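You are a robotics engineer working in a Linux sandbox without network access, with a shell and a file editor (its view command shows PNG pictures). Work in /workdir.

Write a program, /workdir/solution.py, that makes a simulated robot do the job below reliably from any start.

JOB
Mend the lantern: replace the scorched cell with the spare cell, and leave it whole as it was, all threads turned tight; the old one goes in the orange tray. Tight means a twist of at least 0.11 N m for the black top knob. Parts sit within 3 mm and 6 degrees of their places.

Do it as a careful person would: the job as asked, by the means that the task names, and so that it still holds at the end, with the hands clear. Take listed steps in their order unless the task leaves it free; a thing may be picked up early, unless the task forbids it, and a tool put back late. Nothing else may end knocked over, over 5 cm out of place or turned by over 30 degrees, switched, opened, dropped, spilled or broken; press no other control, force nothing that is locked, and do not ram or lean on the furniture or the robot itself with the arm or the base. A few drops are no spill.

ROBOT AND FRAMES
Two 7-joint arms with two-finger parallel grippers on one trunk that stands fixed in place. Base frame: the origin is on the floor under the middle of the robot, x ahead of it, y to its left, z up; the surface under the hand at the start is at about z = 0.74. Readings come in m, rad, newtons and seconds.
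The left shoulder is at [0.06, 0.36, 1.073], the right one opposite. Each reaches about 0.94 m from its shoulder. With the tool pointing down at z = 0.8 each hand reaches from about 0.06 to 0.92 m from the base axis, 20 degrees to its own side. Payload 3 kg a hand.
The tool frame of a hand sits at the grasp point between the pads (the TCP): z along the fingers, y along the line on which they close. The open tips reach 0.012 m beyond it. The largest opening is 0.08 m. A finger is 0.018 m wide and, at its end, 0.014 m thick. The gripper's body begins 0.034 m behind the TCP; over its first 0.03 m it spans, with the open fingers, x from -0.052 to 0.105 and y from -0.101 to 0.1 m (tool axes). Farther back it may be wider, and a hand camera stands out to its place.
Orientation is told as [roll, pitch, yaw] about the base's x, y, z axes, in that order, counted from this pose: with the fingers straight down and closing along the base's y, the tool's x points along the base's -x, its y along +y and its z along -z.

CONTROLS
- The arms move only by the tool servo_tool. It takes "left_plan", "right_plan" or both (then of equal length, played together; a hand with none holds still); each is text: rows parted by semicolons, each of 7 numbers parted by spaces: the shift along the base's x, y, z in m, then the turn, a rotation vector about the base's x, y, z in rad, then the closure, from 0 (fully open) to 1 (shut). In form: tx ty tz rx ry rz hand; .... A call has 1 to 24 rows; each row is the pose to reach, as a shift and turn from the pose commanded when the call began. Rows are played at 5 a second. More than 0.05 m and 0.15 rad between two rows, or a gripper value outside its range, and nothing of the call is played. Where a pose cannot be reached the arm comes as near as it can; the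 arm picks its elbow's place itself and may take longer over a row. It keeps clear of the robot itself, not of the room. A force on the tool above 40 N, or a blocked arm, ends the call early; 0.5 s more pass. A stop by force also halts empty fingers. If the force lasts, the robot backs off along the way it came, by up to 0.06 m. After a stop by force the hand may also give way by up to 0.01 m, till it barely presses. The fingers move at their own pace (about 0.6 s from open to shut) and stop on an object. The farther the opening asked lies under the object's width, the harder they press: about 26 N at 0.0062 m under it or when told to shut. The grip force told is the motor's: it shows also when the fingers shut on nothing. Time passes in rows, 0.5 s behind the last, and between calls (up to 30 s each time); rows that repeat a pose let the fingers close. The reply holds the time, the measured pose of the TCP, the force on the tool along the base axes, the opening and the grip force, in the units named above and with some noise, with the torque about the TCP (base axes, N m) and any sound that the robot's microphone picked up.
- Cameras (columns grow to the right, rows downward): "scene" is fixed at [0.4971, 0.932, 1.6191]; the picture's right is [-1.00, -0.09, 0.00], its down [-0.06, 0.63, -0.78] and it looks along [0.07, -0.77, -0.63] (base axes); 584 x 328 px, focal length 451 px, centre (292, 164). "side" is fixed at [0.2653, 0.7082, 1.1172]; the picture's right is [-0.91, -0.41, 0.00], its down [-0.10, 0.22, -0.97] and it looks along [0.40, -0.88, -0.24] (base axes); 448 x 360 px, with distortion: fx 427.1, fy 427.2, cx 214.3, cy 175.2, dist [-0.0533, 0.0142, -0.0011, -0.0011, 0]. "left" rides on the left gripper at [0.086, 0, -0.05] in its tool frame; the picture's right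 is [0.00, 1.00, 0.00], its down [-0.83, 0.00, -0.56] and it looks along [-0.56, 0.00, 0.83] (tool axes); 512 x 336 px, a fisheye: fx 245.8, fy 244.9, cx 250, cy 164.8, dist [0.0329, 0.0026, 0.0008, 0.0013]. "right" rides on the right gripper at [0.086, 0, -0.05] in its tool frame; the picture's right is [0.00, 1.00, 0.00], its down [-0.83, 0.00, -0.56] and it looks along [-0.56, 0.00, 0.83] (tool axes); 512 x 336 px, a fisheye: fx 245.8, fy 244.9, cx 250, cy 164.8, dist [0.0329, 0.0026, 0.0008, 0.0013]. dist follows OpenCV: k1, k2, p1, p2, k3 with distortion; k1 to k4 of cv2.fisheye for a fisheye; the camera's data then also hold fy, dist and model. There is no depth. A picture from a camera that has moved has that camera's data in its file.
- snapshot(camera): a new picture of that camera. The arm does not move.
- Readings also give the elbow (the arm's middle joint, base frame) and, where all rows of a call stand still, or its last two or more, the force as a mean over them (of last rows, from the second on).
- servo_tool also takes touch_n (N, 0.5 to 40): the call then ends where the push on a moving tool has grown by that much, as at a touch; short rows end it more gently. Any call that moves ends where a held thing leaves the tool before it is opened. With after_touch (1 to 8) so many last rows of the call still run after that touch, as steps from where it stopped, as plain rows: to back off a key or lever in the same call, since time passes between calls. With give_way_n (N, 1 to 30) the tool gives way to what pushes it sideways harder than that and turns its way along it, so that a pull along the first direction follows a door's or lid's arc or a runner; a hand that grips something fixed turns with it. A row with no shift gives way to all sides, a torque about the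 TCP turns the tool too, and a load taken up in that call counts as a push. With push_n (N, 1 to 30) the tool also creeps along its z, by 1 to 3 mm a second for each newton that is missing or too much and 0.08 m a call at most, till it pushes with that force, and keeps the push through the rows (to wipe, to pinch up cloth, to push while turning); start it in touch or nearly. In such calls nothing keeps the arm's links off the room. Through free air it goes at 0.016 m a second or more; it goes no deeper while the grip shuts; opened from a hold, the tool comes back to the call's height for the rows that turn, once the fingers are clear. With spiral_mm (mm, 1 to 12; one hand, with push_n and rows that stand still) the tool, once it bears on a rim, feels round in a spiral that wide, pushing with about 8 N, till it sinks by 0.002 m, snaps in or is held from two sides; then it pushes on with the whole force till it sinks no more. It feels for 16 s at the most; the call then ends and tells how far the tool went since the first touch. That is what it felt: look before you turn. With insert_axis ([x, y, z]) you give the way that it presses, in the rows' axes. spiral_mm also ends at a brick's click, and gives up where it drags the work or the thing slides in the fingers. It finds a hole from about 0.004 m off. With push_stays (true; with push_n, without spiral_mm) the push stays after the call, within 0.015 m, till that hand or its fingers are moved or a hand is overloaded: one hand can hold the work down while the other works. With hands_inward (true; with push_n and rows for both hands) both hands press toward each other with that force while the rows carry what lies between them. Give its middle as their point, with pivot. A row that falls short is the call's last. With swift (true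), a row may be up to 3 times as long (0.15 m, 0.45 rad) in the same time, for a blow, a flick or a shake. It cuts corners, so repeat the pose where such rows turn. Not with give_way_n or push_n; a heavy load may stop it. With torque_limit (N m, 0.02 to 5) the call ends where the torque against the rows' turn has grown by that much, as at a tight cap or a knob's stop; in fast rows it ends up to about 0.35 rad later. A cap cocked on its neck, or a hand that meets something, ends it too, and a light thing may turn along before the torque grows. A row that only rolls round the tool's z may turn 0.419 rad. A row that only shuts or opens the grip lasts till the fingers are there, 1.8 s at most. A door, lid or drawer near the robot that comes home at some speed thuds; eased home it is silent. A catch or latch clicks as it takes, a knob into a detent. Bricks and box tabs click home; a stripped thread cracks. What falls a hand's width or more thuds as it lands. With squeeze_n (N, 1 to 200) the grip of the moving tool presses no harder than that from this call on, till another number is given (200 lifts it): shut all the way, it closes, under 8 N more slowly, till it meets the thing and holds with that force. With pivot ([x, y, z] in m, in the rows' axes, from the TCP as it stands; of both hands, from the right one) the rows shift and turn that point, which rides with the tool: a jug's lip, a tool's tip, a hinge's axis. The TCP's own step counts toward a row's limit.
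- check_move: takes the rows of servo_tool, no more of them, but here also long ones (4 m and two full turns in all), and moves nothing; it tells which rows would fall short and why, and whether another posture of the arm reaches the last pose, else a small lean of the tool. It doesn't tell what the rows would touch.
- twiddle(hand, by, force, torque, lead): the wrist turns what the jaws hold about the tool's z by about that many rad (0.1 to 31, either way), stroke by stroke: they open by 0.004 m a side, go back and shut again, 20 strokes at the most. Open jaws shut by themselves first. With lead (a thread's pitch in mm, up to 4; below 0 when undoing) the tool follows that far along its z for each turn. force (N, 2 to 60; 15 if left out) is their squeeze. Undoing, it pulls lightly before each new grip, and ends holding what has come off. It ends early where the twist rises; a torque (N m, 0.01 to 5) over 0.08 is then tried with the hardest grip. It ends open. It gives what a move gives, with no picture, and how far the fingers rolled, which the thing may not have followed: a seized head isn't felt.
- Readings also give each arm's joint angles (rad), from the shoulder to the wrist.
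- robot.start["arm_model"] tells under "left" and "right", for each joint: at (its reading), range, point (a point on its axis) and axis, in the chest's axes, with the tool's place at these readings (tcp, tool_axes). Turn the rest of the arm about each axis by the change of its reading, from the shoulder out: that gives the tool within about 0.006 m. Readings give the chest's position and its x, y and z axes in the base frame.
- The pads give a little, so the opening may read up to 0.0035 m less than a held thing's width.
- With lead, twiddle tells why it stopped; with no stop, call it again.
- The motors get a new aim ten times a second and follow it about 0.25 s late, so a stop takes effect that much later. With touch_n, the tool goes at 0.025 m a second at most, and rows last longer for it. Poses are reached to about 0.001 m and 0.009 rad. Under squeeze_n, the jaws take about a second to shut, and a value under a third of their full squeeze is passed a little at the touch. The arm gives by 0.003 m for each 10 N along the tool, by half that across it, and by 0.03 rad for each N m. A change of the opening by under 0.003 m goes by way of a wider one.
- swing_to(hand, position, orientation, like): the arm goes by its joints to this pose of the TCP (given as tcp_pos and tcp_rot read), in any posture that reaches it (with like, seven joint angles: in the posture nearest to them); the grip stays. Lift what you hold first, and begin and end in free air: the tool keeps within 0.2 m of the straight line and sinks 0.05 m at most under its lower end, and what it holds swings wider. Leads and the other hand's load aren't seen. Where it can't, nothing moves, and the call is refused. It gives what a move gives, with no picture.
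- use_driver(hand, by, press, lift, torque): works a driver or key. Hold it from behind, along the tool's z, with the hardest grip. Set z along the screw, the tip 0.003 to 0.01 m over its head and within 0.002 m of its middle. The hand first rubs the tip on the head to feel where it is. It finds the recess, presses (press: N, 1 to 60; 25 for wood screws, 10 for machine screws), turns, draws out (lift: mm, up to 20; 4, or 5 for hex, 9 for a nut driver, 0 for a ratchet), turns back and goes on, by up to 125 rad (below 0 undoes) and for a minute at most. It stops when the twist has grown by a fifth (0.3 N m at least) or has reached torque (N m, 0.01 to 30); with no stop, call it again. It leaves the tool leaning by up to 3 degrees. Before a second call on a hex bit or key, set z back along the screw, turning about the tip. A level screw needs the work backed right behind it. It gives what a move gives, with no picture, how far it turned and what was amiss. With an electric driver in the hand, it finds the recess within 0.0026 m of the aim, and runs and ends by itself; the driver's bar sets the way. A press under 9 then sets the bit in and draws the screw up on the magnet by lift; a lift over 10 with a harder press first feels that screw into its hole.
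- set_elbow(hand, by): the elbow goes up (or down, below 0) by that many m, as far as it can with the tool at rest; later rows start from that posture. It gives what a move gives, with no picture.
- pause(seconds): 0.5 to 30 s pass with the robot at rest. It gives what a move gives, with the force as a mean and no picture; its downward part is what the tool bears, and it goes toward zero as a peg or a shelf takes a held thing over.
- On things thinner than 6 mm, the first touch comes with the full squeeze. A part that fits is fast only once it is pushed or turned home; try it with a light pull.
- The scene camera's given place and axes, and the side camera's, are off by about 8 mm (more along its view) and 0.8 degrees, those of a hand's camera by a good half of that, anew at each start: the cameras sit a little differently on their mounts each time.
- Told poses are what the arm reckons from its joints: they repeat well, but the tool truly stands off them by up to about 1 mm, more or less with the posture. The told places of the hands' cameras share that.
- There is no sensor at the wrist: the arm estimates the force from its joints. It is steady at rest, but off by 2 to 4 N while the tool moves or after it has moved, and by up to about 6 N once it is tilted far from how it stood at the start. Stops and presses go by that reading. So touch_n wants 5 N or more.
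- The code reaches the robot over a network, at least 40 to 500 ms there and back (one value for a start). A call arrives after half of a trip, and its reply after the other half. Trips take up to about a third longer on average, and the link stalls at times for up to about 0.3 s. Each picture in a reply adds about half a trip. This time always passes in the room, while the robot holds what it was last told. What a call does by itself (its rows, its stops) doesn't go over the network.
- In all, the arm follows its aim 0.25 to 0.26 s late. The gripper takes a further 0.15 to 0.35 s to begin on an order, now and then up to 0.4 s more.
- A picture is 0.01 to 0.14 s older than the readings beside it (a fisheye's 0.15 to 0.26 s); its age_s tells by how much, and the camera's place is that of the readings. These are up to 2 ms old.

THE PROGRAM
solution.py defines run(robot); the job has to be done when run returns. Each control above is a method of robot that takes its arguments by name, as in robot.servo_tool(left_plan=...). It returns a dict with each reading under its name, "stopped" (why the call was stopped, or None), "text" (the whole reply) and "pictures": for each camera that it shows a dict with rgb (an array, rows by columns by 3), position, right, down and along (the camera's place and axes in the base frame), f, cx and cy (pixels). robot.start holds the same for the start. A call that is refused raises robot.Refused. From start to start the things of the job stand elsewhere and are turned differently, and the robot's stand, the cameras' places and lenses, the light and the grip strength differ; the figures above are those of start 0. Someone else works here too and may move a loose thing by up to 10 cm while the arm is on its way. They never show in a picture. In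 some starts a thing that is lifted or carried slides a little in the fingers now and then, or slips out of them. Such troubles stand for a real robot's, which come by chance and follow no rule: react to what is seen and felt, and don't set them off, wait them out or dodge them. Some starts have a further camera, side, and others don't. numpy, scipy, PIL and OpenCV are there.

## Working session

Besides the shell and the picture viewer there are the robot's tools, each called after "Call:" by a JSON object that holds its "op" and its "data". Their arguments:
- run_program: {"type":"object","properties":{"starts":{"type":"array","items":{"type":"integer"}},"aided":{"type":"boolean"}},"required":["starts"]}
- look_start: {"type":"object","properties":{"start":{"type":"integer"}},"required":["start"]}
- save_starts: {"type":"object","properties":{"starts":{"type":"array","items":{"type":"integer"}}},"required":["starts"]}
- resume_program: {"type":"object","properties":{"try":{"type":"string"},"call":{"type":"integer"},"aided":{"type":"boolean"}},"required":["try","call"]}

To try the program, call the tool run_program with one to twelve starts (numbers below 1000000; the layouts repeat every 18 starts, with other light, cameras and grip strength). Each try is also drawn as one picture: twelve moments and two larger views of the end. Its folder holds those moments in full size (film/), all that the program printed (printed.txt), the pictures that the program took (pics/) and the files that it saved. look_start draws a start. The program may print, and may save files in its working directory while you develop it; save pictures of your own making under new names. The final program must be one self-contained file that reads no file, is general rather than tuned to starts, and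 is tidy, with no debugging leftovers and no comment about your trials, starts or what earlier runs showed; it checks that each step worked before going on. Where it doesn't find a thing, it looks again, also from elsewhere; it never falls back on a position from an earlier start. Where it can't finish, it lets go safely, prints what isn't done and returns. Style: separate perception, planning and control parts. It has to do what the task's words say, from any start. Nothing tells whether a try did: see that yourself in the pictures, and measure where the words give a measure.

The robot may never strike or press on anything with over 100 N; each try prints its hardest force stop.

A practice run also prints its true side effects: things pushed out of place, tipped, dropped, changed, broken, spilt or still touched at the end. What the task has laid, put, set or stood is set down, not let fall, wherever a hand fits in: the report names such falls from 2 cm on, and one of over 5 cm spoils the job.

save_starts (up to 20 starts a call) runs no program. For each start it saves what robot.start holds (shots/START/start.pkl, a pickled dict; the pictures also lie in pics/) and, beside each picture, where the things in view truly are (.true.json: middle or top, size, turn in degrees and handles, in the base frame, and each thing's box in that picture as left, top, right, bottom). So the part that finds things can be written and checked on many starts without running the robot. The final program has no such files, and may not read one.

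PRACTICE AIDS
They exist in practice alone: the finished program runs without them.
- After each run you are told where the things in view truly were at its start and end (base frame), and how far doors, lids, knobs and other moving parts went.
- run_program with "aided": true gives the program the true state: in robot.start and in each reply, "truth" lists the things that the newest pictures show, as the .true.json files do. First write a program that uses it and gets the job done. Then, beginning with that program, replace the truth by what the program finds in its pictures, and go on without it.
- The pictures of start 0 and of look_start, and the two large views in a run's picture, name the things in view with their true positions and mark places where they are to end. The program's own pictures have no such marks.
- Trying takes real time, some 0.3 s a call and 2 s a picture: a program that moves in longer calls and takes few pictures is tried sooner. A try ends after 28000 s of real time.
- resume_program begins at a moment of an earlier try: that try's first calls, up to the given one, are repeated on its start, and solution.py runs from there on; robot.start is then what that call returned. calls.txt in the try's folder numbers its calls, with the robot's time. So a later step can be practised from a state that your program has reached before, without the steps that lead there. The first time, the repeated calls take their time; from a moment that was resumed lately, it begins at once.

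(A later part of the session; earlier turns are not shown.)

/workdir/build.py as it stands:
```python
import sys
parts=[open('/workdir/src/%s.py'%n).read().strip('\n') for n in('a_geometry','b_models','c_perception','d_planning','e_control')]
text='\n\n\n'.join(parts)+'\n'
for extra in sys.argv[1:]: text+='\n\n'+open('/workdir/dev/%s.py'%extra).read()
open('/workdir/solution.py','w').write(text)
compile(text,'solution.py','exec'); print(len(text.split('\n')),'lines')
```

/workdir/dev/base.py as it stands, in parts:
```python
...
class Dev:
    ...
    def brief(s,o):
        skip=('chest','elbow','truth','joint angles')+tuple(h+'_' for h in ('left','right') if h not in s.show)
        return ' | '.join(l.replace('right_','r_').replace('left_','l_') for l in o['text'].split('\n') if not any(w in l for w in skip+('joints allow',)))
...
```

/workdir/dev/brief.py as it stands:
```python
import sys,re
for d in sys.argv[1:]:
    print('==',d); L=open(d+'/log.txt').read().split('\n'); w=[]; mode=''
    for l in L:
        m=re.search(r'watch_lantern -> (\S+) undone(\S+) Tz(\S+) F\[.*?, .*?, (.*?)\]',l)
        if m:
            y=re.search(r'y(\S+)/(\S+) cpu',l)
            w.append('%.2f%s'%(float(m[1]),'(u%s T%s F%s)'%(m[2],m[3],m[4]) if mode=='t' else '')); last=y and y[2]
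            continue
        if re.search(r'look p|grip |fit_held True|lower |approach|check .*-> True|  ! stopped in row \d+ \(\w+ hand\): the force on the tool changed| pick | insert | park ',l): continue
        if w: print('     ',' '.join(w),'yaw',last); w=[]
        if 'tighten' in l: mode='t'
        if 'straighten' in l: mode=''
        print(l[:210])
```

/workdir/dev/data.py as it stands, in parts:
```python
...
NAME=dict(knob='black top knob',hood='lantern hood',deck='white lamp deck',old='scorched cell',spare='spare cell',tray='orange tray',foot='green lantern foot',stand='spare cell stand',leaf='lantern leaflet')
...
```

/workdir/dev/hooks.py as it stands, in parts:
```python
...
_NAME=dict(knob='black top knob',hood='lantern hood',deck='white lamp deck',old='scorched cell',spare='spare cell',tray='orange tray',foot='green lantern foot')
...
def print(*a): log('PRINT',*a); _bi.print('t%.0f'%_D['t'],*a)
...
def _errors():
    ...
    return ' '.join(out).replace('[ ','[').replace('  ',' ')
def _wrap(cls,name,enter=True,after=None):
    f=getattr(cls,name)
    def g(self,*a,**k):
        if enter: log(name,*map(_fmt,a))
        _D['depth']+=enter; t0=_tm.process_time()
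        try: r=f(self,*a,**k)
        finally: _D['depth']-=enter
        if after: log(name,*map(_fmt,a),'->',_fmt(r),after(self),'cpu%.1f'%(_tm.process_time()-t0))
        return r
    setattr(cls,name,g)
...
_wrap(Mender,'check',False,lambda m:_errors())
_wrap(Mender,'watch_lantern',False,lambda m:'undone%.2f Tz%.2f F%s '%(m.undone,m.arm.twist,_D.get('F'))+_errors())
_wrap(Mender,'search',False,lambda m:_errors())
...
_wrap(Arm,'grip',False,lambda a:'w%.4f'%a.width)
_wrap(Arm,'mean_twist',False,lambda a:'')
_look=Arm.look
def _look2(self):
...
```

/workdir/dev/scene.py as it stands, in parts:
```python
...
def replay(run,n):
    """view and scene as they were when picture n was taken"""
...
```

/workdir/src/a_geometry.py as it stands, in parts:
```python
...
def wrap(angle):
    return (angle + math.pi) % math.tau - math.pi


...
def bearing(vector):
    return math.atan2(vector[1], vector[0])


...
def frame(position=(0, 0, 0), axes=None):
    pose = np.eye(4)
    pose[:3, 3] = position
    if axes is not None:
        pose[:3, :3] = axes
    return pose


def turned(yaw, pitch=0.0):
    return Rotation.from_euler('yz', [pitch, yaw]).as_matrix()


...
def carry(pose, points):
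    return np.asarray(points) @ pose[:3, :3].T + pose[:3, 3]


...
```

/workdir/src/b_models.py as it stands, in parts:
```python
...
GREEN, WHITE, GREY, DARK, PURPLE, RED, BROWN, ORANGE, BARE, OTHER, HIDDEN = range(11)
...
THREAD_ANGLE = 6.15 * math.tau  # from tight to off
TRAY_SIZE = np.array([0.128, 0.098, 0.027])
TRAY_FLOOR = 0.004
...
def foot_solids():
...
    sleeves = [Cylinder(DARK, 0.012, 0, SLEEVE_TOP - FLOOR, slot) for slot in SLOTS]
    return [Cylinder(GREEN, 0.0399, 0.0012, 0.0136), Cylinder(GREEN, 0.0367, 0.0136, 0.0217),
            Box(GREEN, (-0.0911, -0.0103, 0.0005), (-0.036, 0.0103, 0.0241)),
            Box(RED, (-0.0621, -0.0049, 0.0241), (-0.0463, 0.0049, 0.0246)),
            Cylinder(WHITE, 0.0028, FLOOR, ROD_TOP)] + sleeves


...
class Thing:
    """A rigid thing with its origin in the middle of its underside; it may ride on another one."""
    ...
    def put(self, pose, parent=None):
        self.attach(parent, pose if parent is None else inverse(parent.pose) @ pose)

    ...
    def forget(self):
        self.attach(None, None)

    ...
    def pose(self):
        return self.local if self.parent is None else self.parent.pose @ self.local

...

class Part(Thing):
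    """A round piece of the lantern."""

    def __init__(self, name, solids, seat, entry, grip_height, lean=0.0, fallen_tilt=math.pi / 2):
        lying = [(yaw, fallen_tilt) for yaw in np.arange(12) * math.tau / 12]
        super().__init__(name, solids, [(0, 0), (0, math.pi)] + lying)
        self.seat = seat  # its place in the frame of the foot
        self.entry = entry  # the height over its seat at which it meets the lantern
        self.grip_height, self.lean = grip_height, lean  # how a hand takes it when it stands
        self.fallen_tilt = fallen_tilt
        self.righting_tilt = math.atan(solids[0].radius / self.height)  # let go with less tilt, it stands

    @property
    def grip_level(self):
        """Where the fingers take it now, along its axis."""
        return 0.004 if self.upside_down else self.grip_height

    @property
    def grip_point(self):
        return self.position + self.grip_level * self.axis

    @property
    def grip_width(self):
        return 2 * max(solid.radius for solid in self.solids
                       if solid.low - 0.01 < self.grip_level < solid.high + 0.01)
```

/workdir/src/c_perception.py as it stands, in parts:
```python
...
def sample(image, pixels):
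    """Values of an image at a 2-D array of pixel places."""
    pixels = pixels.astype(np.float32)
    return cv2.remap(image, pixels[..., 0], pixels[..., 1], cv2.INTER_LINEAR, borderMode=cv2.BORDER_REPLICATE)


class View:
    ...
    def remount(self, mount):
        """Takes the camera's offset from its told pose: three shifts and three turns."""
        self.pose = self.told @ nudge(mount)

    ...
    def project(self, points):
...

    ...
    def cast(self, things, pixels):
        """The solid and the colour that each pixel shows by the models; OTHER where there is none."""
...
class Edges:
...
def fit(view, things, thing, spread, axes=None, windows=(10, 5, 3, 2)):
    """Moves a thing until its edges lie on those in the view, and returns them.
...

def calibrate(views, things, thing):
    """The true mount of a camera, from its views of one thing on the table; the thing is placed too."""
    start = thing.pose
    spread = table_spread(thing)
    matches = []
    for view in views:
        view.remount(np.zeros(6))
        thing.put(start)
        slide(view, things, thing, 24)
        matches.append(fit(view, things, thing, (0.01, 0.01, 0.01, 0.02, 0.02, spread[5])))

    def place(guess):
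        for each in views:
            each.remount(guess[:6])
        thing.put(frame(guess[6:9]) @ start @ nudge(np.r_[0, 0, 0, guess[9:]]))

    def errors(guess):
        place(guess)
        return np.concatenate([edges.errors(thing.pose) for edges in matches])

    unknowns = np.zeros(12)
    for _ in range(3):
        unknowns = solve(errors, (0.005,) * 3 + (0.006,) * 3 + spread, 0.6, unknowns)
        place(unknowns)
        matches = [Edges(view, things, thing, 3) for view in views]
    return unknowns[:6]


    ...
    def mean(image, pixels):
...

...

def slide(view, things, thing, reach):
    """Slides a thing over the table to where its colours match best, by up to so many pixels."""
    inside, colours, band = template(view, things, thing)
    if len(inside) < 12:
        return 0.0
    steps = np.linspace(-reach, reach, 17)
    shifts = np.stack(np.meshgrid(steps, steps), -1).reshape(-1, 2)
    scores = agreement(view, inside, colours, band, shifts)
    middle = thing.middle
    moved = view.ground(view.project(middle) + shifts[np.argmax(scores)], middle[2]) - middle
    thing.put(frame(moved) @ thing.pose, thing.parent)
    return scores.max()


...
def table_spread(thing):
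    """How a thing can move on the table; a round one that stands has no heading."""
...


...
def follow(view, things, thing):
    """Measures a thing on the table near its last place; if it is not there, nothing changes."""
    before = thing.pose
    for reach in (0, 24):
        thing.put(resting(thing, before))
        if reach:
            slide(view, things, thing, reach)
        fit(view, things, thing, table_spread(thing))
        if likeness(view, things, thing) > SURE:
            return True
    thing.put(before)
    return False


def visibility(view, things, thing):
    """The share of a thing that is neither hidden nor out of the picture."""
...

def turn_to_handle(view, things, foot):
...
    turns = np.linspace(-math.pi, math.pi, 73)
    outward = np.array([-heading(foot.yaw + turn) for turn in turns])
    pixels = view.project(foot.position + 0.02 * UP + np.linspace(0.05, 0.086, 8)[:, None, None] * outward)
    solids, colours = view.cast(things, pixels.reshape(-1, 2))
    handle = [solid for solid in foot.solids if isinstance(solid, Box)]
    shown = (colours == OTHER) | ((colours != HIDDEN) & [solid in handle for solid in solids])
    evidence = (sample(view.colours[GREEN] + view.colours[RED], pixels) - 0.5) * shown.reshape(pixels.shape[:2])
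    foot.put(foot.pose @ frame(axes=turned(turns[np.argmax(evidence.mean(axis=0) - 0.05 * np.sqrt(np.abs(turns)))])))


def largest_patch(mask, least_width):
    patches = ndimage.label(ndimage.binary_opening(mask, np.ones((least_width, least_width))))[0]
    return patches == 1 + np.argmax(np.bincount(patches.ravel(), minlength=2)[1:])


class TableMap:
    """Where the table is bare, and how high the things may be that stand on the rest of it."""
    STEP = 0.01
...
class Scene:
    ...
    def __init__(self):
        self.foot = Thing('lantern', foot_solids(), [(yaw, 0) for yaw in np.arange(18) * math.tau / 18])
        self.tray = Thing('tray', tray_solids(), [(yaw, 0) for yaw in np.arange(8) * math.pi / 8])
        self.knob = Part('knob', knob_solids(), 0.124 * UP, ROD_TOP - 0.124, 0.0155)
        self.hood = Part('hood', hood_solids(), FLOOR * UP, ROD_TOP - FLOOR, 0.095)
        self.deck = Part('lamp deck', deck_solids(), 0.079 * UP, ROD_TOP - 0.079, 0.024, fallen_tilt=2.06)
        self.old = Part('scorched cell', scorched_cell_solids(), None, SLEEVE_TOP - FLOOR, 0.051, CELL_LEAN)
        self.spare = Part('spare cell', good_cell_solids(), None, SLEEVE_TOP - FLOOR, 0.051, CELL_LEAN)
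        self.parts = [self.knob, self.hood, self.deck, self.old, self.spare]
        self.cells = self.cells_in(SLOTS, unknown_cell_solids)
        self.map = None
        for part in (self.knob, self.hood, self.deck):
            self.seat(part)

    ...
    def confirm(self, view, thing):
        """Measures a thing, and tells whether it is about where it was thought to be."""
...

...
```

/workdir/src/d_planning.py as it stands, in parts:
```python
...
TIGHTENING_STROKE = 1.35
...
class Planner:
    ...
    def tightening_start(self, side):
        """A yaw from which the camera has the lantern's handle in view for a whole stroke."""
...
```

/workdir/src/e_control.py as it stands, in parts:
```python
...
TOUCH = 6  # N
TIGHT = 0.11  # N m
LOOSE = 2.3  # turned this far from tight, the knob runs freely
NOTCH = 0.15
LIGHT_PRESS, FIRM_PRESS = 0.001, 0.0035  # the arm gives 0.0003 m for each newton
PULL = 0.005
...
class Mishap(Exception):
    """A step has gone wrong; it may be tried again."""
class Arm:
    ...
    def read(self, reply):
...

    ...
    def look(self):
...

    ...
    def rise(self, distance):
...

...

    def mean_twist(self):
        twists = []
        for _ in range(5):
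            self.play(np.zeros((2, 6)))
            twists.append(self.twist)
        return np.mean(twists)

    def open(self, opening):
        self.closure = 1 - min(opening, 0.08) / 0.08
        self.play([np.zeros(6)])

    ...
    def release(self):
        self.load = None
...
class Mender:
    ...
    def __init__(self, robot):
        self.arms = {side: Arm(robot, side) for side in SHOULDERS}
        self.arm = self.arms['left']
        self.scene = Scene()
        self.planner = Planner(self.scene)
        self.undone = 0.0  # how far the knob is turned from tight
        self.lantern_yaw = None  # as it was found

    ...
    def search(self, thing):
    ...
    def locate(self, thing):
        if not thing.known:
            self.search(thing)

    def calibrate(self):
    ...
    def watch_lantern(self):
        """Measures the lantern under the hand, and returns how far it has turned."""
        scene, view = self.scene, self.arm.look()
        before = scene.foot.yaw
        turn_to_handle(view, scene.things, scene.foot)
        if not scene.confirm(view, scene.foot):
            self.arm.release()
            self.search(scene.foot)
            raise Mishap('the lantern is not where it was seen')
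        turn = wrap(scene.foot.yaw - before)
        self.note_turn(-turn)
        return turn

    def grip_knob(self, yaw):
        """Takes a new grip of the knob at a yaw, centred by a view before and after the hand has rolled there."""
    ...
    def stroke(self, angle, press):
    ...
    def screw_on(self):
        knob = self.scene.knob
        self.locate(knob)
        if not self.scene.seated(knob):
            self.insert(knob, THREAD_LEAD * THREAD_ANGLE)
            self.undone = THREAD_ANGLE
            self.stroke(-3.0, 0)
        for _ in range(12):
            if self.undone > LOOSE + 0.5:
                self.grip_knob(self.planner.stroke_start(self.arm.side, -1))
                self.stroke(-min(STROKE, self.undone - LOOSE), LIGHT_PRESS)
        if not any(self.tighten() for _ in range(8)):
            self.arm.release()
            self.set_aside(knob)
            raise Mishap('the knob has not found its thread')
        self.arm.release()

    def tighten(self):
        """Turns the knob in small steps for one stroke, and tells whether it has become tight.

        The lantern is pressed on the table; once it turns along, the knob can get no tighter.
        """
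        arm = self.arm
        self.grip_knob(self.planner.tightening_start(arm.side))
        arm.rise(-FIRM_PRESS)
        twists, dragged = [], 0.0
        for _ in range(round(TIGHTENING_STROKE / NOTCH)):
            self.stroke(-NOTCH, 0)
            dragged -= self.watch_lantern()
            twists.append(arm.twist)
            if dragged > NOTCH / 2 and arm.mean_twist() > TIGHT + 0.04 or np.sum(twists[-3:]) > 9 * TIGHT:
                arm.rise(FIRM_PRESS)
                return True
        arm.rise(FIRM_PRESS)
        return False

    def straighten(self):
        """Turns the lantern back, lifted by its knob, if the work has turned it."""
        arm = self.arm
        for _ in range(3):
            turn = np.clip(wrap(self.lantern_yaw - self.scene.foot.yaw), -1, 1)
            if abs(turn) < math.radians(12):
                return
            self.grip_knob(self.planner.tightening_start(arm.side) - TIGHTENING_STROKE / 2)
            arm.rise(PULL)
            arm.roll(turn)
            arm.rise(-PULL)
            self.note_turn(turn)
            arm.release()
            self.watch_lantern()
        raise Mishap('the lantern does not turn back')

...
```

View /workdir/v/a.png

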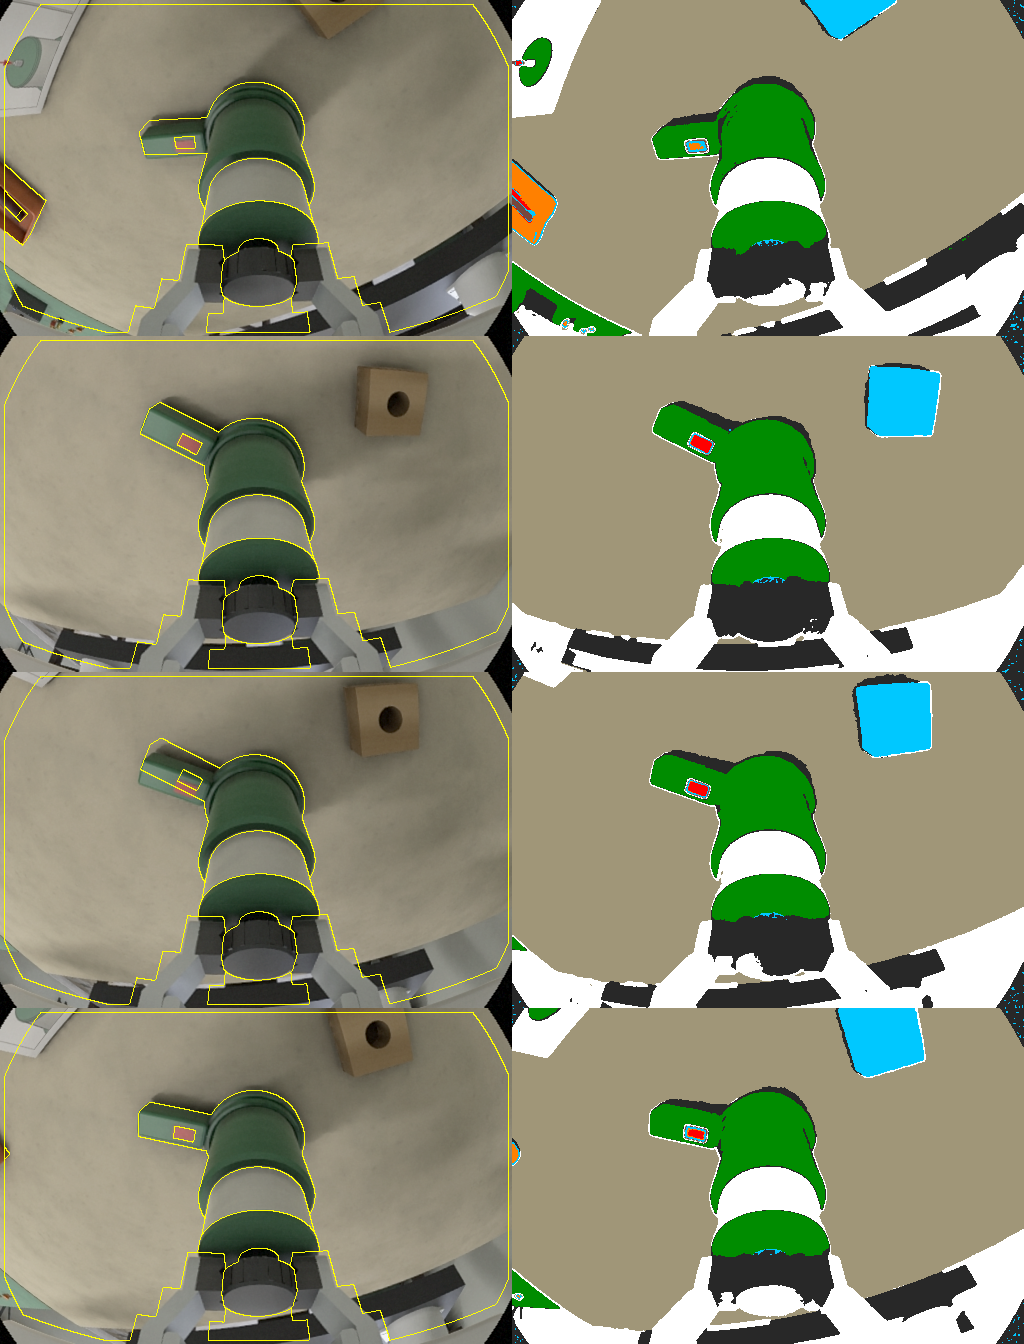

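```bash
cd /workdir && python - <<'EOF'
p='src/b_models.py'; s=open(p).read()
s=s.replace('''    """The lantern's foot with its rod and the sleeves of its cells; its handle points along -x."""
''','''    """The lantern's foot with its rod and the sleeves of its cells; the boxes are its handle."""
''')
s=s.replace('''class Part(Thing):''','''class Foot(Thing):
    """The lantern's foot, on which its other pieces ride."""
    HANDLE = np.array(list(itertools.product((-0.087, -0.078, -0.069), (-0.009, 0, 0.009), (0.004, 0.023))))

    def __init__(self):
        super().__init__('lantern', foot_solids(), [(yaw, 0) for yaw in np.arange(8) * math.tau / 8])


class Part(Thing):''')
open(p,'w').write(s)
p='src/c_perception.py'; s=open(p).read()
i=s.index("def turn_to_handle"); j=s.index("def largest_patch")
s=s[:i]+s[j:]
s=s.replace('''def calibrate(views, things, thing):''','''def turn_to_handle(view, things, foot):
    """Turns the lantern to where the view shows its handle, or to where the handle may be hidden."""
    turns = np.linspace(-math.pi, math.pi, 181)
    poses = [foot.pose @ frame(axes=turned(turn)) for turn in turns]
    pixels = view.project(np.array([carry(pose, Foot.HANDLE) for pose in poses]))
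    solids, colours = view.cast(things, pixels.reshape(-1, 2))
    handle = [solid for solid in foot.solids if isinstance(solid, Box)]
    shown = (colours == OTHER) | ((colours != HIDDEN) & [solid in handle for solid in solids])
    evidence = (sample(view.colours[GREEN], pixels) - 0.5) * shown.reshape(pixels.shape[:2])
    foot.put(poses[np.argmax(evidence.mean(axis=1) - 0.05 * np.sqrt(np.abs(turns)))])


def fit_resting(view, things, thing, spread=None):
    if isinstance(thing, Foot):
        turn_to_handle(view, things, thing)
    return fit(view, things, thing, spread or table_spread(thing))


def calibrate(views, things, thing):''')
s=s.replace('''    start = thing.pose
    spread = table_spread(thing)
    matches = []
    for view in views:
        view.remount(np.zeros(6))
        thing.put(start)
        slide(view, things, thing, 24)
        matches.append(fit(view, things, thing, (0.01, 0.01, 0.01, 0.02, 0.02, spread[5])))
''','''    position, spread, matches = thing.position, table_spread(thing), []
    for view in views:
        view.remount(np.zeros(6))
        thing.put(frame(position, turned(thing.yaw)))
        slide(view, things, thing, 24)
        matches.append(fit_resting(view, things, thing, (0.01, 0.01, 0.01, 0.02, 0.02, 0.1)))
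    start = frame(position, turned(thing.yaw))
''')
s=s.replace("""            slide(view, things, thing, reach)
        fit(view, things, thing, table_spread(thing))""","""            slide(view, things, thing, reach)
        fit_resting(view, things, thing)""")
s=s.replace("""                fit(view, things, thing, table_spread(thing))
                if allowed""","""                fit_resting(view, things, thing)
                if allowed""")
s=s.replace("Thing('lantern', foot_solids(), [(yaw, 0) for yaw in np.arange(18) * math.tau / 18])","Foot()")
open(p,'w').write(s)
p='src/e_control.py'; s=open(p).read()
s=s.replace("""        scene, view = self.scene, self.arm.look()
        before = scene.foot.yaw
        turn_to_handle(view, scene.things, scene.foot)
        if not scene.confirm(view, scene.foot):""","""        scene, before = self.scene, self.scene.foot.yaw
        if not scene.confirm(self.arm.look(), scene.foot):""")
open(p,'w').write(s)
EOF
cd dev && cat > t12.py <<'EOF'
from scene import *
import re,time
rng=np.random.default_rng(0); rows=[]
for run in sys.argv[1:]:
    N=len(glob.glob('/workdir/runs/%s/p*_v.pkl'%run))
    for n in range(10,N+1,2):
        v,S,m=replay(run,n)
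        if NAME['foot'] not in m['seen'] or m['mount'] is None or visibility(v,S.things,S.foot)<.6 or np.linalg.norm(S.foot.middle-v.pose[:3,3])>.4: continue
        y=math.radians(m['all'][NAME['foot']]['yaw']); d=rng.choice([0,0.15,-0.15,0.8,-2])
        S.foot.put(frame(S.foot.position,turned(y+d))); t=time.process_time(); ok=S.confirm(v,S.foot); t=time.process_time()-t
        e=math.degrees(wrap(S.foot.yaw-y)); h=math.degrees(wrap(bearing(S.foot.position-v.pose[:3,3])-y))
        rows.append((abs(h),e,t))
        if abs(e)>2.5 or not ok: print(run,n,'d',d,'err %.1f h %.0f'%(e,h),ok,'dist %.2f'%np.linalg.norm(S.foot.middle-v.pose[:3,3]))
R=np.array(rows); print(len(R),'rms',np.sqrt((R[R[:,0]<130,1]**2).mean()),'t',R[:,2].mean())
EOF
OMP_NUM_THREADS=1 python t12.py 018_start4 018_start0 018_start5 & OMP_NUM_THREADS=1 python /workdir/dev/t12.py 018_start9 018_start15 018_start6 > /tmp/o2; wait; cat /tmp/o2
```

```text
018_start4 96 d -2.0 err -2.8 h -156 True dist 0.16
018_start4 116 d -0.15 err -8.6 h 164 True dist 0.15
018_start0 10 d -0.15 err -8.6 h 172 True dist 0.18
018_start0 12 d -2.0 err -36.6 h 172 True dist 0.15
018_start0 14 d -2.0 err -36.6 h 171 True dist 0.15
018_start0 16 d -2.0 err -39.3 h 171 True dist 0.15
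018_start0 40 d -0.15 err -8.6 h 170 True dist 0.18
018_start0 84 d 0.8 err 8.3 h -144 True dist 0.24
018_start0 108 d -0.15 err -2.6 h -154 True dist 0.15
018_start5 12 d -0.15 err -8.6 h 163 True dist 0.16
018_start5 14 d -0.15 err -8.6 h 162 True dist 0.16
018_start5 16 d -2.0 err -44.6 h 162 True dist 0.16
018_start5 76 d -2.0 err -46.2 h 161 True dist 0.18
167 rms 0.7245832211065631 t 0.192462848245509
018_start15 82 d 0.8 err 9.8 h 164 True dist 0.18
018_start15 84 d -0.15 err -8.5 h 163 True dist 0.17
018_start6 10 d 0.15 err 8.6 h -162 True dist 0.19
018_start6 12 d 0.8 err 45.9 h -162 True dist 0.15
018_start6 14 d -2.0 err -10.5 h -163 True dist 0.15
018_start6 40 d 0.15 err 8.6 h -168 True dist 0.18
018_start6 84 d 0.15 err 8.2 h -170 True dist 0.30
152 rms 0.6180150095010282 t 0.1849705974013153
```

```bash
cd /workdir && python - <<'EOF'
p='src/b_models.py'; s=open(p).read()
open(p,'w').write(s)
p='src/c_perception.py'; s=open(p).read()
s=s.replace("ROD_TOP - 0.124, 0.0155)","ROD_TOP - 0.124, 0.017)")
open(p,'w').write(s)
p='src/e_control.py'; s=open(p).read()
s=s.replace("LIGHT_PRESS, FIRM_PRESS = 0.001, 0.0035","LIGHT_PRESS, FIRM_PRESS = 0.003, 0.0055")
i=s.index("    def mean_twist"); j=s.index("    def open(self")
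s=s[:i]+s[j:]
s=s.replace("if not any(self.tighten() for _ in range(8)):","if not self.tighten():")
i=s.index("    def tighten(self):"); j=s.index("    def straighten")
s=s[:i]+'''    def tighten(self):
        """Turns the knob in small steps, pressing the lantern on the table, and tells whether it became tight."""
        gauge = TwistGauge()
        for _ in range(8):
            self.grip_knob(self.planner.tightening_start(self.arm.side))
            self.arm.rise(-FIRM_PRESS)
            try:
                for _ in range(round(TIGHTENING_STROKE / NOTCH)):
                    self.stroke(-NOTCH, 0)
                    gauge.add(self.arm.twist, -self.watch_lantern())
                    if gauge.tight:
                        print(f'The knob is tight: it took about {gauge.twist(3):.2f} N m.')
                        return True
            finally:
                self.arm.rise(FIRM_PRESS)
        return False

'''+s[j:]
s=s.replace("abs(turn) < math.radians(12)","abs(turn) < math.radians(6)")
s=s.replace("NOTCH = 0.15\n","").replace("TIGHT = 0.11  # N m\n","")
open(p,'w').write(s)

p='src/b_models.py'; s=open(p).read()
s=s.replace("TRAY_SIZE =","TIGHT = 0.11  # N m\nNOTCH = 0.15  # the knob's last turns are made in steps of this size\nTRAY_SIZE =")
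open(p,'w').write(s)
p='src/c_perception.py'; s=open(p).read()
s=s.replace('''def largest_patch(''','''class TwistGauge:
    """Judges how tight the knob is, from the twist and from how far the lantern turned along at each notch.

    The twist reading is noisy and has an offset, which the first, freely running notches reveal. A lantern
    that is pressed on the table turns along only at about twice the twist that is asked for.
    """

    def __init__(self):
        self.twists, self.drags = [], [0.0] * 4

    def add(self, twist, drag):
        self.twists.append(twist)
        self.drags.append(drag)

    def twist(self, notches):
        return np.mean(self.twists[-notches:]) - np.mean(self.twists[:6])

    @property
    def tight(self):
        turns_along = min(self.drags[-2:]) > NOTCH / 3
        keeps_turning = sum(self.drags[-4:]) > 3 * NOTCH
        fingers_slip = self.twist(9) > 1.7 * TIGHT
        return turns_along and (self.twist(3) > TIGHT or keeps_turning) or fingers_slip


def largest_patch(''',1)
open(p,'w').write(s)
p='dev/hooks.py'; s=open(p).read()
s=s.replace("_wrap(Arm,'mean_twist',False,lambda a:'')\n","")
s=s.replace("'undone%.2f Tz%.2f F%s '%(m.undone,m.arm.twist,_D.get('F'))+_errors()","'undone%.2f Tz%.2f F%s '%(m.undone,m.arm.twist,_D.get('F'))+'rel%s '%_rel()+_errors()")
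s=s.replace("def _wrap(","""def _rel():
    k,f=_D['seen'].get(_NAME['knob']),_D['seen'].get(_NAME['foot'])
    return k and f and '%.0f'%((k['yaw']-f['yaw'])%360)
def _wrap(""")
open(p,'w').write(s)
p='dev/brief.py'; s=open(p).read()
s=s.replace("""'(u%s T%s F%s)'%(m[2],m[3],m[4])""","""'(u%s T%s %s)'%(m[2],m[3],re.search(r'rel(\\S+)',l)[1])""")
open(p,'w').write(s)
EOF
grep -n "watch_lantern" -A8 src/e_control.py | sed -n 1,14p; python build.py hooks
```

```text
433:    def watch_lantern(self):
434-        """Measures the lantern under the hand, and returns how far it has turned."""
435-        scene, before = self.scene, self.scene.foot.yaw
436-        if not scene.confirm(self.arm.look(), scene.foot):
437-            self.arm.release()
438-            self.search(scene.foot)
439-            raise Mishap('the lantern is not where it was seen')
440-        turn = wrap(scene.foot.yaw - before)
441-        self.note_turn(-turn)
--
450:        self.watch_lantern()
451-        first = knob.grip_point
452-        arm.roll(yaw - arm.stance.yaw)
453:        self.watch_lantern()
1896 lines
```

```bash
cd /workdir && python - <<'EOF'
p='src/e_control.py'; s=open(p).read()
s=s.replace("""            self.arm.release()
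            self.search(scene.foot)
            raise Mishap('the lantern is not where it was seen')""","""            scene.foot.forget()
            raise Mishap('the lantern is not where it was seen')""")
s=s.replace("""        if not thing.known:
            self.search(thing)
""","""        for each in (self.scene.foot, thing):
            if not each.known:
                self.search(each)
""")
s=s.replace("""        arm = self.arm
        for _ in range(3):
            turn =""","""        arm = self.arm
        self.locate(self.scene.knob)
        for _ in range(3):
            turn =""")
open(p,'w').write(s)
EOF
python build.py hooks
```

```text
1897 lines
```

Call:
{"op": "run_program", "data": {"starts": [1,2,3,7,8,10,11,12,13,14,16,17], "aided": true}}

```text
start 1: the program ran to its end; ended at 831 s after 529 calls; force stops 0; side effects: none; picture: runs/021_start1/film.png
truly, at the start (base frame, m): green lantern foot middle [0.796, -0.133, 0.806], turned -75.0 degrees; spare cell middle [0.577, -0.268, 0.772], turned 146.0 degrees; lantern hood middle [0.803, -0.159, 0.809], turned -75.0 degrees; black top knob middle [0.803, -0.159, 0.874], turned -75.0 degrees; scrap top [0.822, 0.036, 0.744], turned -12.0 degrees; orange tray middle [0.822, 0.036, 0.754], turned -12.0 degrees
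truly, at the end (base frame, m): green lantern foot middle [0.802, -0.145, 0.806], turned -75.0 degrees; spare cell middle [0.792, -0.174, 0.786], turned -163.0 degrees; lantern hood middle [0.808, -0.17, 0.809], turned -75.0 degrees; black top knob middle [0.809, -0.17, 0.874], turned 57.0 degrees; scorched cell middle [0.826, 0.036, 0.753], turned 77.0 degrees; scrap top [0.822, 0.036, 0.744], turned -11.0 degrees
t798 The knob is tight: it took about 0.19 N m.
t831 The lantern is mended.

start 2: the program ran to its end; ended at 732 s after 535 calls; force stops 0; side effects: none; picture: runs/021_start2/film.png
truly, at the start (base frame, m): green lantern foot middle [0.72, -0.119, 0.806], turned -125.0 degrees; spare cell middle [0.794, -0.264, 0.772], turned -63.0 degrees; lantern hood middle [0.706, -0.14, 0.809], turned -125.0 degrees; black top knob middle [0.706, -0.14, 0.874], turned -125.0 degrees; scrap top [0.83, 0.174, 0.744], turned -90.0 degrees; orange tray middle [0.83, 0.174, 0.754], turned -90.0 degrees; spare cell stand middle [0.798, -0.304, 0.752], turned -108.0 degrees
truly, at the end (base frame, m): green lantern foot middle [0.738, -0.124, 0.806], turned -130.0 degrees; spare cell middle [0.708, -0.133, 0.786], turned -95.0 degrees; lantern hood middle [0.722, -0.144, 0.809], turned -136.0 degrees; black top knob middle [0.722, -0.144, 0.874], turned 0.0 degrees; scorched cell middle [0.835, 0.172, 0.753], turned 76.0 degrees; scrap top [0.83, 0.174, 0.744], turned -90.0 degrees
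t707 The knob is tight: it took about 0.26 N m.
t732 The lantern is mended.

start 3: the program ran to its end; ended at 829 s after 561 calls; force stops 0; side effects: none; picture: runs/021_start3/film.png
truly, at the start (base frame, m): green lantern foot middle [0.726, -0.144, 0.806], turned -146.0 degrees; spare cell middle [0.833, -0.19, 0.772], turned -65.0 degrees; lantern hood middle [0.704, -0.159, 0.809], turned -146.0 degrees; black top knob middle [0.704, -0.159, 0.874], turned -146.0 degrees; scrap top [0.88, 0.024, 0.744], turned -90.0 degrees; spare cell stand middle [0.78, -0.426, 0.752], turned -90.0 degrees
truly, at the end (base frame, m): green lantern foot middle [0.738, -0.172, 0.806], turned -148.0 degrees; spare cell middle [0.707, -0.172, 0.786], turned 150.0 degrees; lantern hood middle [0.716, -0.187, 0.809], turned -148.0 degrees; black top knob middle [0.716, -0.186, 0.874], turned -86.0 degrees; scorched cell middle [0.883, 0.023, 0.753], turned 88.0 degrees; scrap top [0.88, 0.024, 0.744], turned -90.0 degrees; black terminal lug middle [0.63, 0.604, 0.76], turned -90.0 degrees
t787 The knob is tight: it took about 0.13 N m.
t829 The lantern is mended.

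start 7: the program ran to its end; ended at 891 s after 535 calls; force stops 0; side effects: none; picture: runs/021_start7/film.png
truly, at the start (base frame, m): green lantern foot middle [0.761, -0.098, 0.806], turned -104.0 degrees; spare cell middle [0.757, -0.262, 0.772], turned 178.0 degrees; lantern hood middle [0.755, -0.123, 0.809], turned -104.0 degrees; black top knob middle [0.755, -0.123, 0.874], turned -104.0 degrees; scrap top [0.83, 0.074, 0.744], turned -90.0 degrees; orange tray middle [0.83, 0.074, 0.754], turned -90.0 degrees; spare cell stand middle [0.73, -0.376, 0.752], turned -90.0 degrees
truly, at the end (base frame, m): green lantern foot middle [0.753, -0.096, 0.806], turned -104.0 degrees; spare cell middle [0.73, -0.117, 0.786], turned 156.0 degrees; lantern hood middle [0.747, -0.121, 0.809], turned -178.0 degrees; black top knob middle [0.747, -0.122, 0.874], turned -19.0 degrees; scorched cell middle [0.835, 0.074, 0.753], turned 99.0 degrees; scrap top [0.83, 0.074, 0.744], turned -90.0 degrees; copper link middle [0.505, 0.65, 0.745], turned -90.0 degrees; black terminal lug middle [0.58, 0.654, 0.76], turned -90.0 degrees
t284 Trouble: the hood has slipped out of the fingers.
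t542 Trouble: the hood has slipped out of the fingers.
t837 The knob is tight: it took about 0.30 N m.
t891 The lantern is mended.

start 8: the program ran to its end; ended at 789 s after 510 calls; force stops 0; side effects: none; picture: runs/021_start8/film.png
truly, at the start (base frame, m): green lantern foot middle [0.764, -0.18, 0.806], turned -76.0 degrees; spare cell middle [0.758, -0.308, 0.772], turned -165.0 degrees; lantern hood middle [0.77, -0.205, 0.809], turned -76.0 degrees; black top knob middle [0.77, -0.205, 0.874], turned -76.0 degrees; scrap top [0.83, 0.024, 0.744], turned -90.0 degrees
truly, at the end (base frame, m): green lantern foot middle [0.754, -0.193, 0.806], turned -76.0 degrees; spare cell middle [0.743, -0.222, 0.786], turned -170.0 degrees; lantern hood middle [0.759, -0.218, 0.809], turned -76.0 degrees; black top knob middle [0.76, -0.218, 0.874], turned 69.0 degrees; scorched cell middle [0.834, 0.024, 0.753], turned 76.0 degrees; scrap top [0.83, 0.024, 0.744], turned -90.0 degrees; copper link middle [0.505, 0.6, 0.745], turned -90.0 degrees; black terminal lug middle [0.58, 0.604, 0.76], turned -90.0 degrees
t746 The knob is tight: it took about 0.15 N m.
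t789 The lantern is mended.

start 10: the program ran to its end; ended at 877 s after 550 calls; force stops 0; side effects: none; picture: runs/021_start10/film.png
truly, at the start (base frame, m): green lantern foot middle [0.675, -0.201, 0.806], turned -101.0 degrees; spare cell middle [0.762, -0.278, 0.772], turned -125.0 degrees; lantern hood middle [0.669, -0.226, 0.809], turned -101.0 degrees; black top knob middle [0.669, -0.226, 0.874], turned -101.0 degrees; scrap top [0.83, -0.026, 0.744], turned -90.0 degrees
truly, at the end (base frame, m): green lantern foot middle [0.671, -0.202, 0.806], turned -102.0 degrees; spare cell middle [0.648, -0.224, 0.786], turned 142.0 degrees; lantern hood middle [0.665, -0.227, 0.809], turned -105.0 degrees; black top knob middle [0.665, -0.227, 0.874], turned -29.0 degrees; scorched cell middle [0.832, -0.026, 0.753], turned 94.0 degrees; scrap top [0.83, -0.026, 0.744], turned -90.0 degrees; copper link middle [0.505, 0.55, 0.745], turned -90.0 degrees; black terminal lug middle [0.58, 0.554, 0.76], turned -90.0 degrees; copper link middle [0.505, 0.66, 0.745], turned -90.0 degrees; red terminal lug middle [0.58, 0.651, 0.76], turned -90.0 degrees
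t838 The knob is tight: it took about 0.22 N m.
t877 The lantern is mended.

start 11: the program ran to its end; ended at 1026 s after 566 calls; force stops 0; side effects: none; picture: runs/021_start11/film.png
truly, at the start (base frame, m): green lantern foot middle [0.668, -0.003, 0.806], turned -93.0 degrees; spare cell middle [0.718, -0.109, 0.772], turned -9.0 degrees; lantern hood middle [0.667, -0.029, 0.809], turned -93.0 degrees; black top knob middle [0.667, -0.029, 0.874], turned -93.0 degrees; scrap top [0.83, 0.174, 0.744], turned -90.0 degrees; orange tray middle [0.83, 0.174, 0.754], turned -90.0 degrees; spare cell stand middle [0.73, -0.276, 0.752], turned -90.0 degrees
truly, at the end (base frame, m): green lantern foot middle [0.678, -0.002, 0.806], turned -93.0 degrees; lantern hood middle [0.676, -0.028, 0.809], turned -93.0 degrees; black top knob middle [0.676, -0.028, 0.874], turned -25.0 degrees; scorched cell middle [0.836, 0.171, 0.753], turned 76.0 degrees; scrap top [0.83, 0.174, 0.744], turned -90.0 degrees
t559 Trouble: the right arm has no way there.
t981 The knob is tight: it took about 0.28 N m.
t1026 The lantern is mended.

start 12: the program ran to its end; ended at 765 s after 544 calls; force stops 0; side effects: none; picture: runs/021_start12/film.png
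truly, at the start (base frame, m): green lantern foot middle [0.636, -0.143, 0.806], turned -68.0 degrees; spare cell middle [0.781, -0.258, 0.772], turned -94.0 degrees; lantern hood middle [0.646, -0.167, 0.809], turned -68.0 degrees; black top knob middle [0.646, -0.167, 0.874], turned -68.0 degrees; scrap top [0.865, -0.095, 0.744], turned 179.0 degrees; spare cell stand middle [0.78, -0.376, 0.752], turned -90.0 degrees
truly, at the end (base frame, m): green lantern foot middle [0.64, -0.14, 0.806], turned -69.0 degrees; spare cell middle [0.634, -0.17, 0.786], turned -81.0 degrees; lantern hood middle [0.65, -0.165, 0.809], turned -69.0 degrees; black top knob middle [0.65, -0.165, 0.874], turned 3.0 degrees; scorched cell middle [0.869, -0.094, 0.753], turned 88.0 degrees; scrap top [0.865, -0.095, 0.744], turned 179.0 degrees; copper link middle [0.555, 0.65, 0.745], turned -90.0 degrees
t328 Trouble: the scorched cell has slipped out of the fingers.
t738 The knob is tight: it took about 0.21 N m.
t765 The lantern is mended.

start 13: the program ran to its end; ended at 869 s after 543 calls; force stops 0; side effects: none; picture: runs/021_start13/film.png
truly, at the start (base frame, m): green lantern foot middle [0.736, -0.012, 0.806], turned -56.0 degrees; spare cell middle [0.759, -0.19, 0.772], turned 156.0 degrees; lantern hood middle [0.751, -0.033, 0.809], turned -56.0 degrees; black top knob middle [0.751, -0.033, 0.874], turned -56.0 degrees; scrap top [0.83, 0.174, 0.744], turned -90.0 degrees; spare cell stand middle [0.73, -0.276, 0.752], turned -90.0 degrees; lantern leaflet middle [0.982, -0.129, 0.873], turned -82.0 degrees
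truly, at the end (base frame, m): green lantern foot middle [0.74, -0.01, 0.806], turned -56.0 degrees; spare cell middle [0.741, -0.04, 0.786], turned -167.0 degrees; lantern hood middle [0.755, -0.032, 0.809], turned -56.0 degrees; black top knob middle [0.755, -0.031, 0.874], turned 105.0 degrees; scorched cell middle [0.838, 0.172, 0.753], turned 77.0 degrees; scrap top [0.83, 0.174, 0.744], turned -90.0 degrees
t830 The knob is tight: it took about 0.14 N m.
t869 The lantern is mended.

start 14: the program ran to its end; ended at 745 s after 521 calls; force stops 0; side effects: none; picture: runs/021_start14/film.png
truly, at the start (base frame, m): green lantern foot middle [0.658, -0.155, 0.806], turned -27.0 degrees; spare cell middle [0.554, -0.297, 0.772], turned -169.0 degrees; lantern hood middle [0.681, -0.166, 0.809], turned -27.0 degrees; black top knob middle [0.681, -0.166, 0.874], turned -27.0 degrees; scrap top [0.83, 0.074, 0.744], turned -90.0 degrees; orange tray middle [0.83, 0.074, 0.754], turned -90.0 degrees; spare cell stand middle [0.73, -0.376, 0.752], turned -90.0 degrees
truly, at the end (base frame, m): green lantern foot middle [0.665, -0.143, 0.806], turned -29.0 degrees; spare cell middle [0.68, -0.17, 0.786], turned -54.0 degrees; lantern hood middle [0.688, -0.155, 0.809], turned -29.0 degrees; black top knob middle [0.688, -0.156, 0.874], turned 107.0 degrees; scorched cell middle [0.834, 0.075, 0.753], turned 99.0 degrees; scrap top [0.83, 0.074, 0.744], turned -90.0 degrees; copper link middle [0.505, 0.65, 0.745], turned -90.0 degrees; black terminal lug middle [0.58, 0.654, 0.76], turned -90.0 degrees
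t714 The knob is tight: it took about 0.15 N m.
t744 The lantern is mended.

start 16: the program ran to its end; ended at 712 s after 546 calls; force stops 0; side effects: none; picture: runs/021_start16/film.png
truly, at the start (base frame, m): green lantern foot middle [0.66, -0.302, 0.806], turned -61.0 degrees; spare cell middle [0.696, -0.148, 0.772], turned 129.0 degrees; lantern hood middle [0.672, -0.324, 0.809], turned -61.0 degrees; black top knob middle [0.672, -0.324, 0.874], turned -61.0 degrees; scrap top [0.83, -0.026, 0.744], turned -90.0 degrees; orange tray middle [0.83, -0.026, 0.754], turned -90.0 degrees; spare cell stand middle [0.73, -0.476, 0.752], turned -90.0 degrees
truly, at the end (base frame, m): green lantern foot middle [0.661, -0.294, 0.806], turned -62.0 degrees; spare cell middle [0.658, -0.325, 0.786], turned 165.0 degrees; lantern hood middle [0.673, -0.316, 0.809], turned -63.0 degrees; black top knob middle [0.673, -0.317, 0.874], turned 86.0 degrees; scorched cell middle [0.835, -0.025, 0.753], turned 94.0 degrees; scrap top [0.83, -0.026, 0.744], turned -90.0 degrees; copper link middle [0.505, 0.55, 0.745], turned -90.0 degrees; black terminal lug middle [0.58, 0.554, 0.76], turned -90.0 degrees; red terminal lug middle [0.58, 0.651, 0.76], turned -90.0 degrees
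t360 Trouble: the spare cell has slipped out of the fingers.
t684 The knob is tight: it took about 0.38 N m.
t712 The lantern is mended.

start 17: the program ran to its end; ended at 754 s after 536 calls; force stops 0; side effects: none; picture: runs/021_start17/film.png
truly, at the start (base frame, m): green lantern foot middle [0.706, -0.174, 0.806], turned -69.0 degrees; spare cell middle [0.779, -0.284, 0.772], turned 62.0 degrees; lantern hood middle [0.715, -0.199, 0.809], turned -69.0 degrees; black top knob middle [0.715, -0.199, 0.874], turned -69.0 degrees; scrap top [0.83, 0.074, 0.744], turned -90.0 degrees; spare cell stand middle [0.73, -0.376, 0.752], turned -90.0 degrees
truly, at the end (base frame, m): green lantern foot middle [0.714, -0.178, 0.806], turned -70.0 degrees; lantern hood middle [0.723, -0.204, 0.809], turned -68.0 degrees; black top knob middle [0.723, -0.203, 0.874], turned 73.0 degrees; scorched cell middle [0.835, 0.075, 0.753], turned 99.0 degrees; scrap top [0.83, 0.074, 0.744], turned -90.0 degrees; copper link middle [0.505, 0.65, 0.745], turned -90.0 degrees; black terminal lug middle [0.58, 0.654, 0.76], turned -90.0 degrees
t722 The knob is tight: it took about 0.20 N m.
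t754 The lantern is mended.
```

```bash
cd /workdir && ls && wc -l src/*.py && ls runs | tail -30 && cat build.py && cat dev/brief.py
```

```text
build.py
crop.py
dev
ls_truth.py
mont.py
pics
pr.sh
runs
shots
solution.py
src
src_old
start0
topng.py
v
  184 src/a_geometry.py
  180 src/b_models.py
  575 src/c_perception.py
  307 src/d_planning.py
  556 src/e_control.py
 1802 total
016_start17
016_start18
016_start19
016_start20
016_start21
016_start25
016_start4
016_start5
016_start6
017_start0
018_start0
018_start15
018_start4
018_start5
018_start6
018_start9
019_start15
020_start15
021_start1
021_start10
021_start11
021_start12
021_start13
021_start14
021_start16
021_start17
021_start2
021_start3
021_start7
021_start8
import sys
parts=[open('/workdir/src/%s.py'%n).read().strip('\n') for n in('a_geometry','b_models','c_perception','d_planning','e_control')]
text='\n\n\n'.join(parts)+'\n'
for extra in sys.argv[1:]: text+='\n\n'+open('/workdir/dev/%s.py'%extra).read()
open('/workdir/solution.py','w').write(text)
compile(text,'solution.py','exec'); print(len(text.split('\n')),'lines')
import sys,re
for d in sys.argv[1:]:
    print('==',d); L=open(d+'/log.txt').read().split('\n'); w=[]; mode=''
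    for l in L:
        m=re.search(r'watch_lantern -> (\S+) undone(\S+) Tz(\S+) F\[.*?, .*?, (.*?)\]',l)
        if m:
            y=re.search(r'y(\S+)/(\S+) cpu',l)
            w.append('%.2f%s'%(float(m[1]),'(u%s T%s %s)'%(m[2],m[3],re.search(r'rel(\S+)',l)[1]) if mode=='t' else '')); last=y and y[2]
            continue
        if re.search(r'look p|grip |fit_held True|lower |approach|check .*-> True|  ! stopped in row \d+ \(\w+ hand\): the force on the tool changed| pick | insert | park ',l): continue
        if w: print('     ',' '.join(w),'yaw',last); w=[]
        if 'tighten' in l: mode='t'
        if 'straighten' in l: mode=''
        print(l[:210])
```

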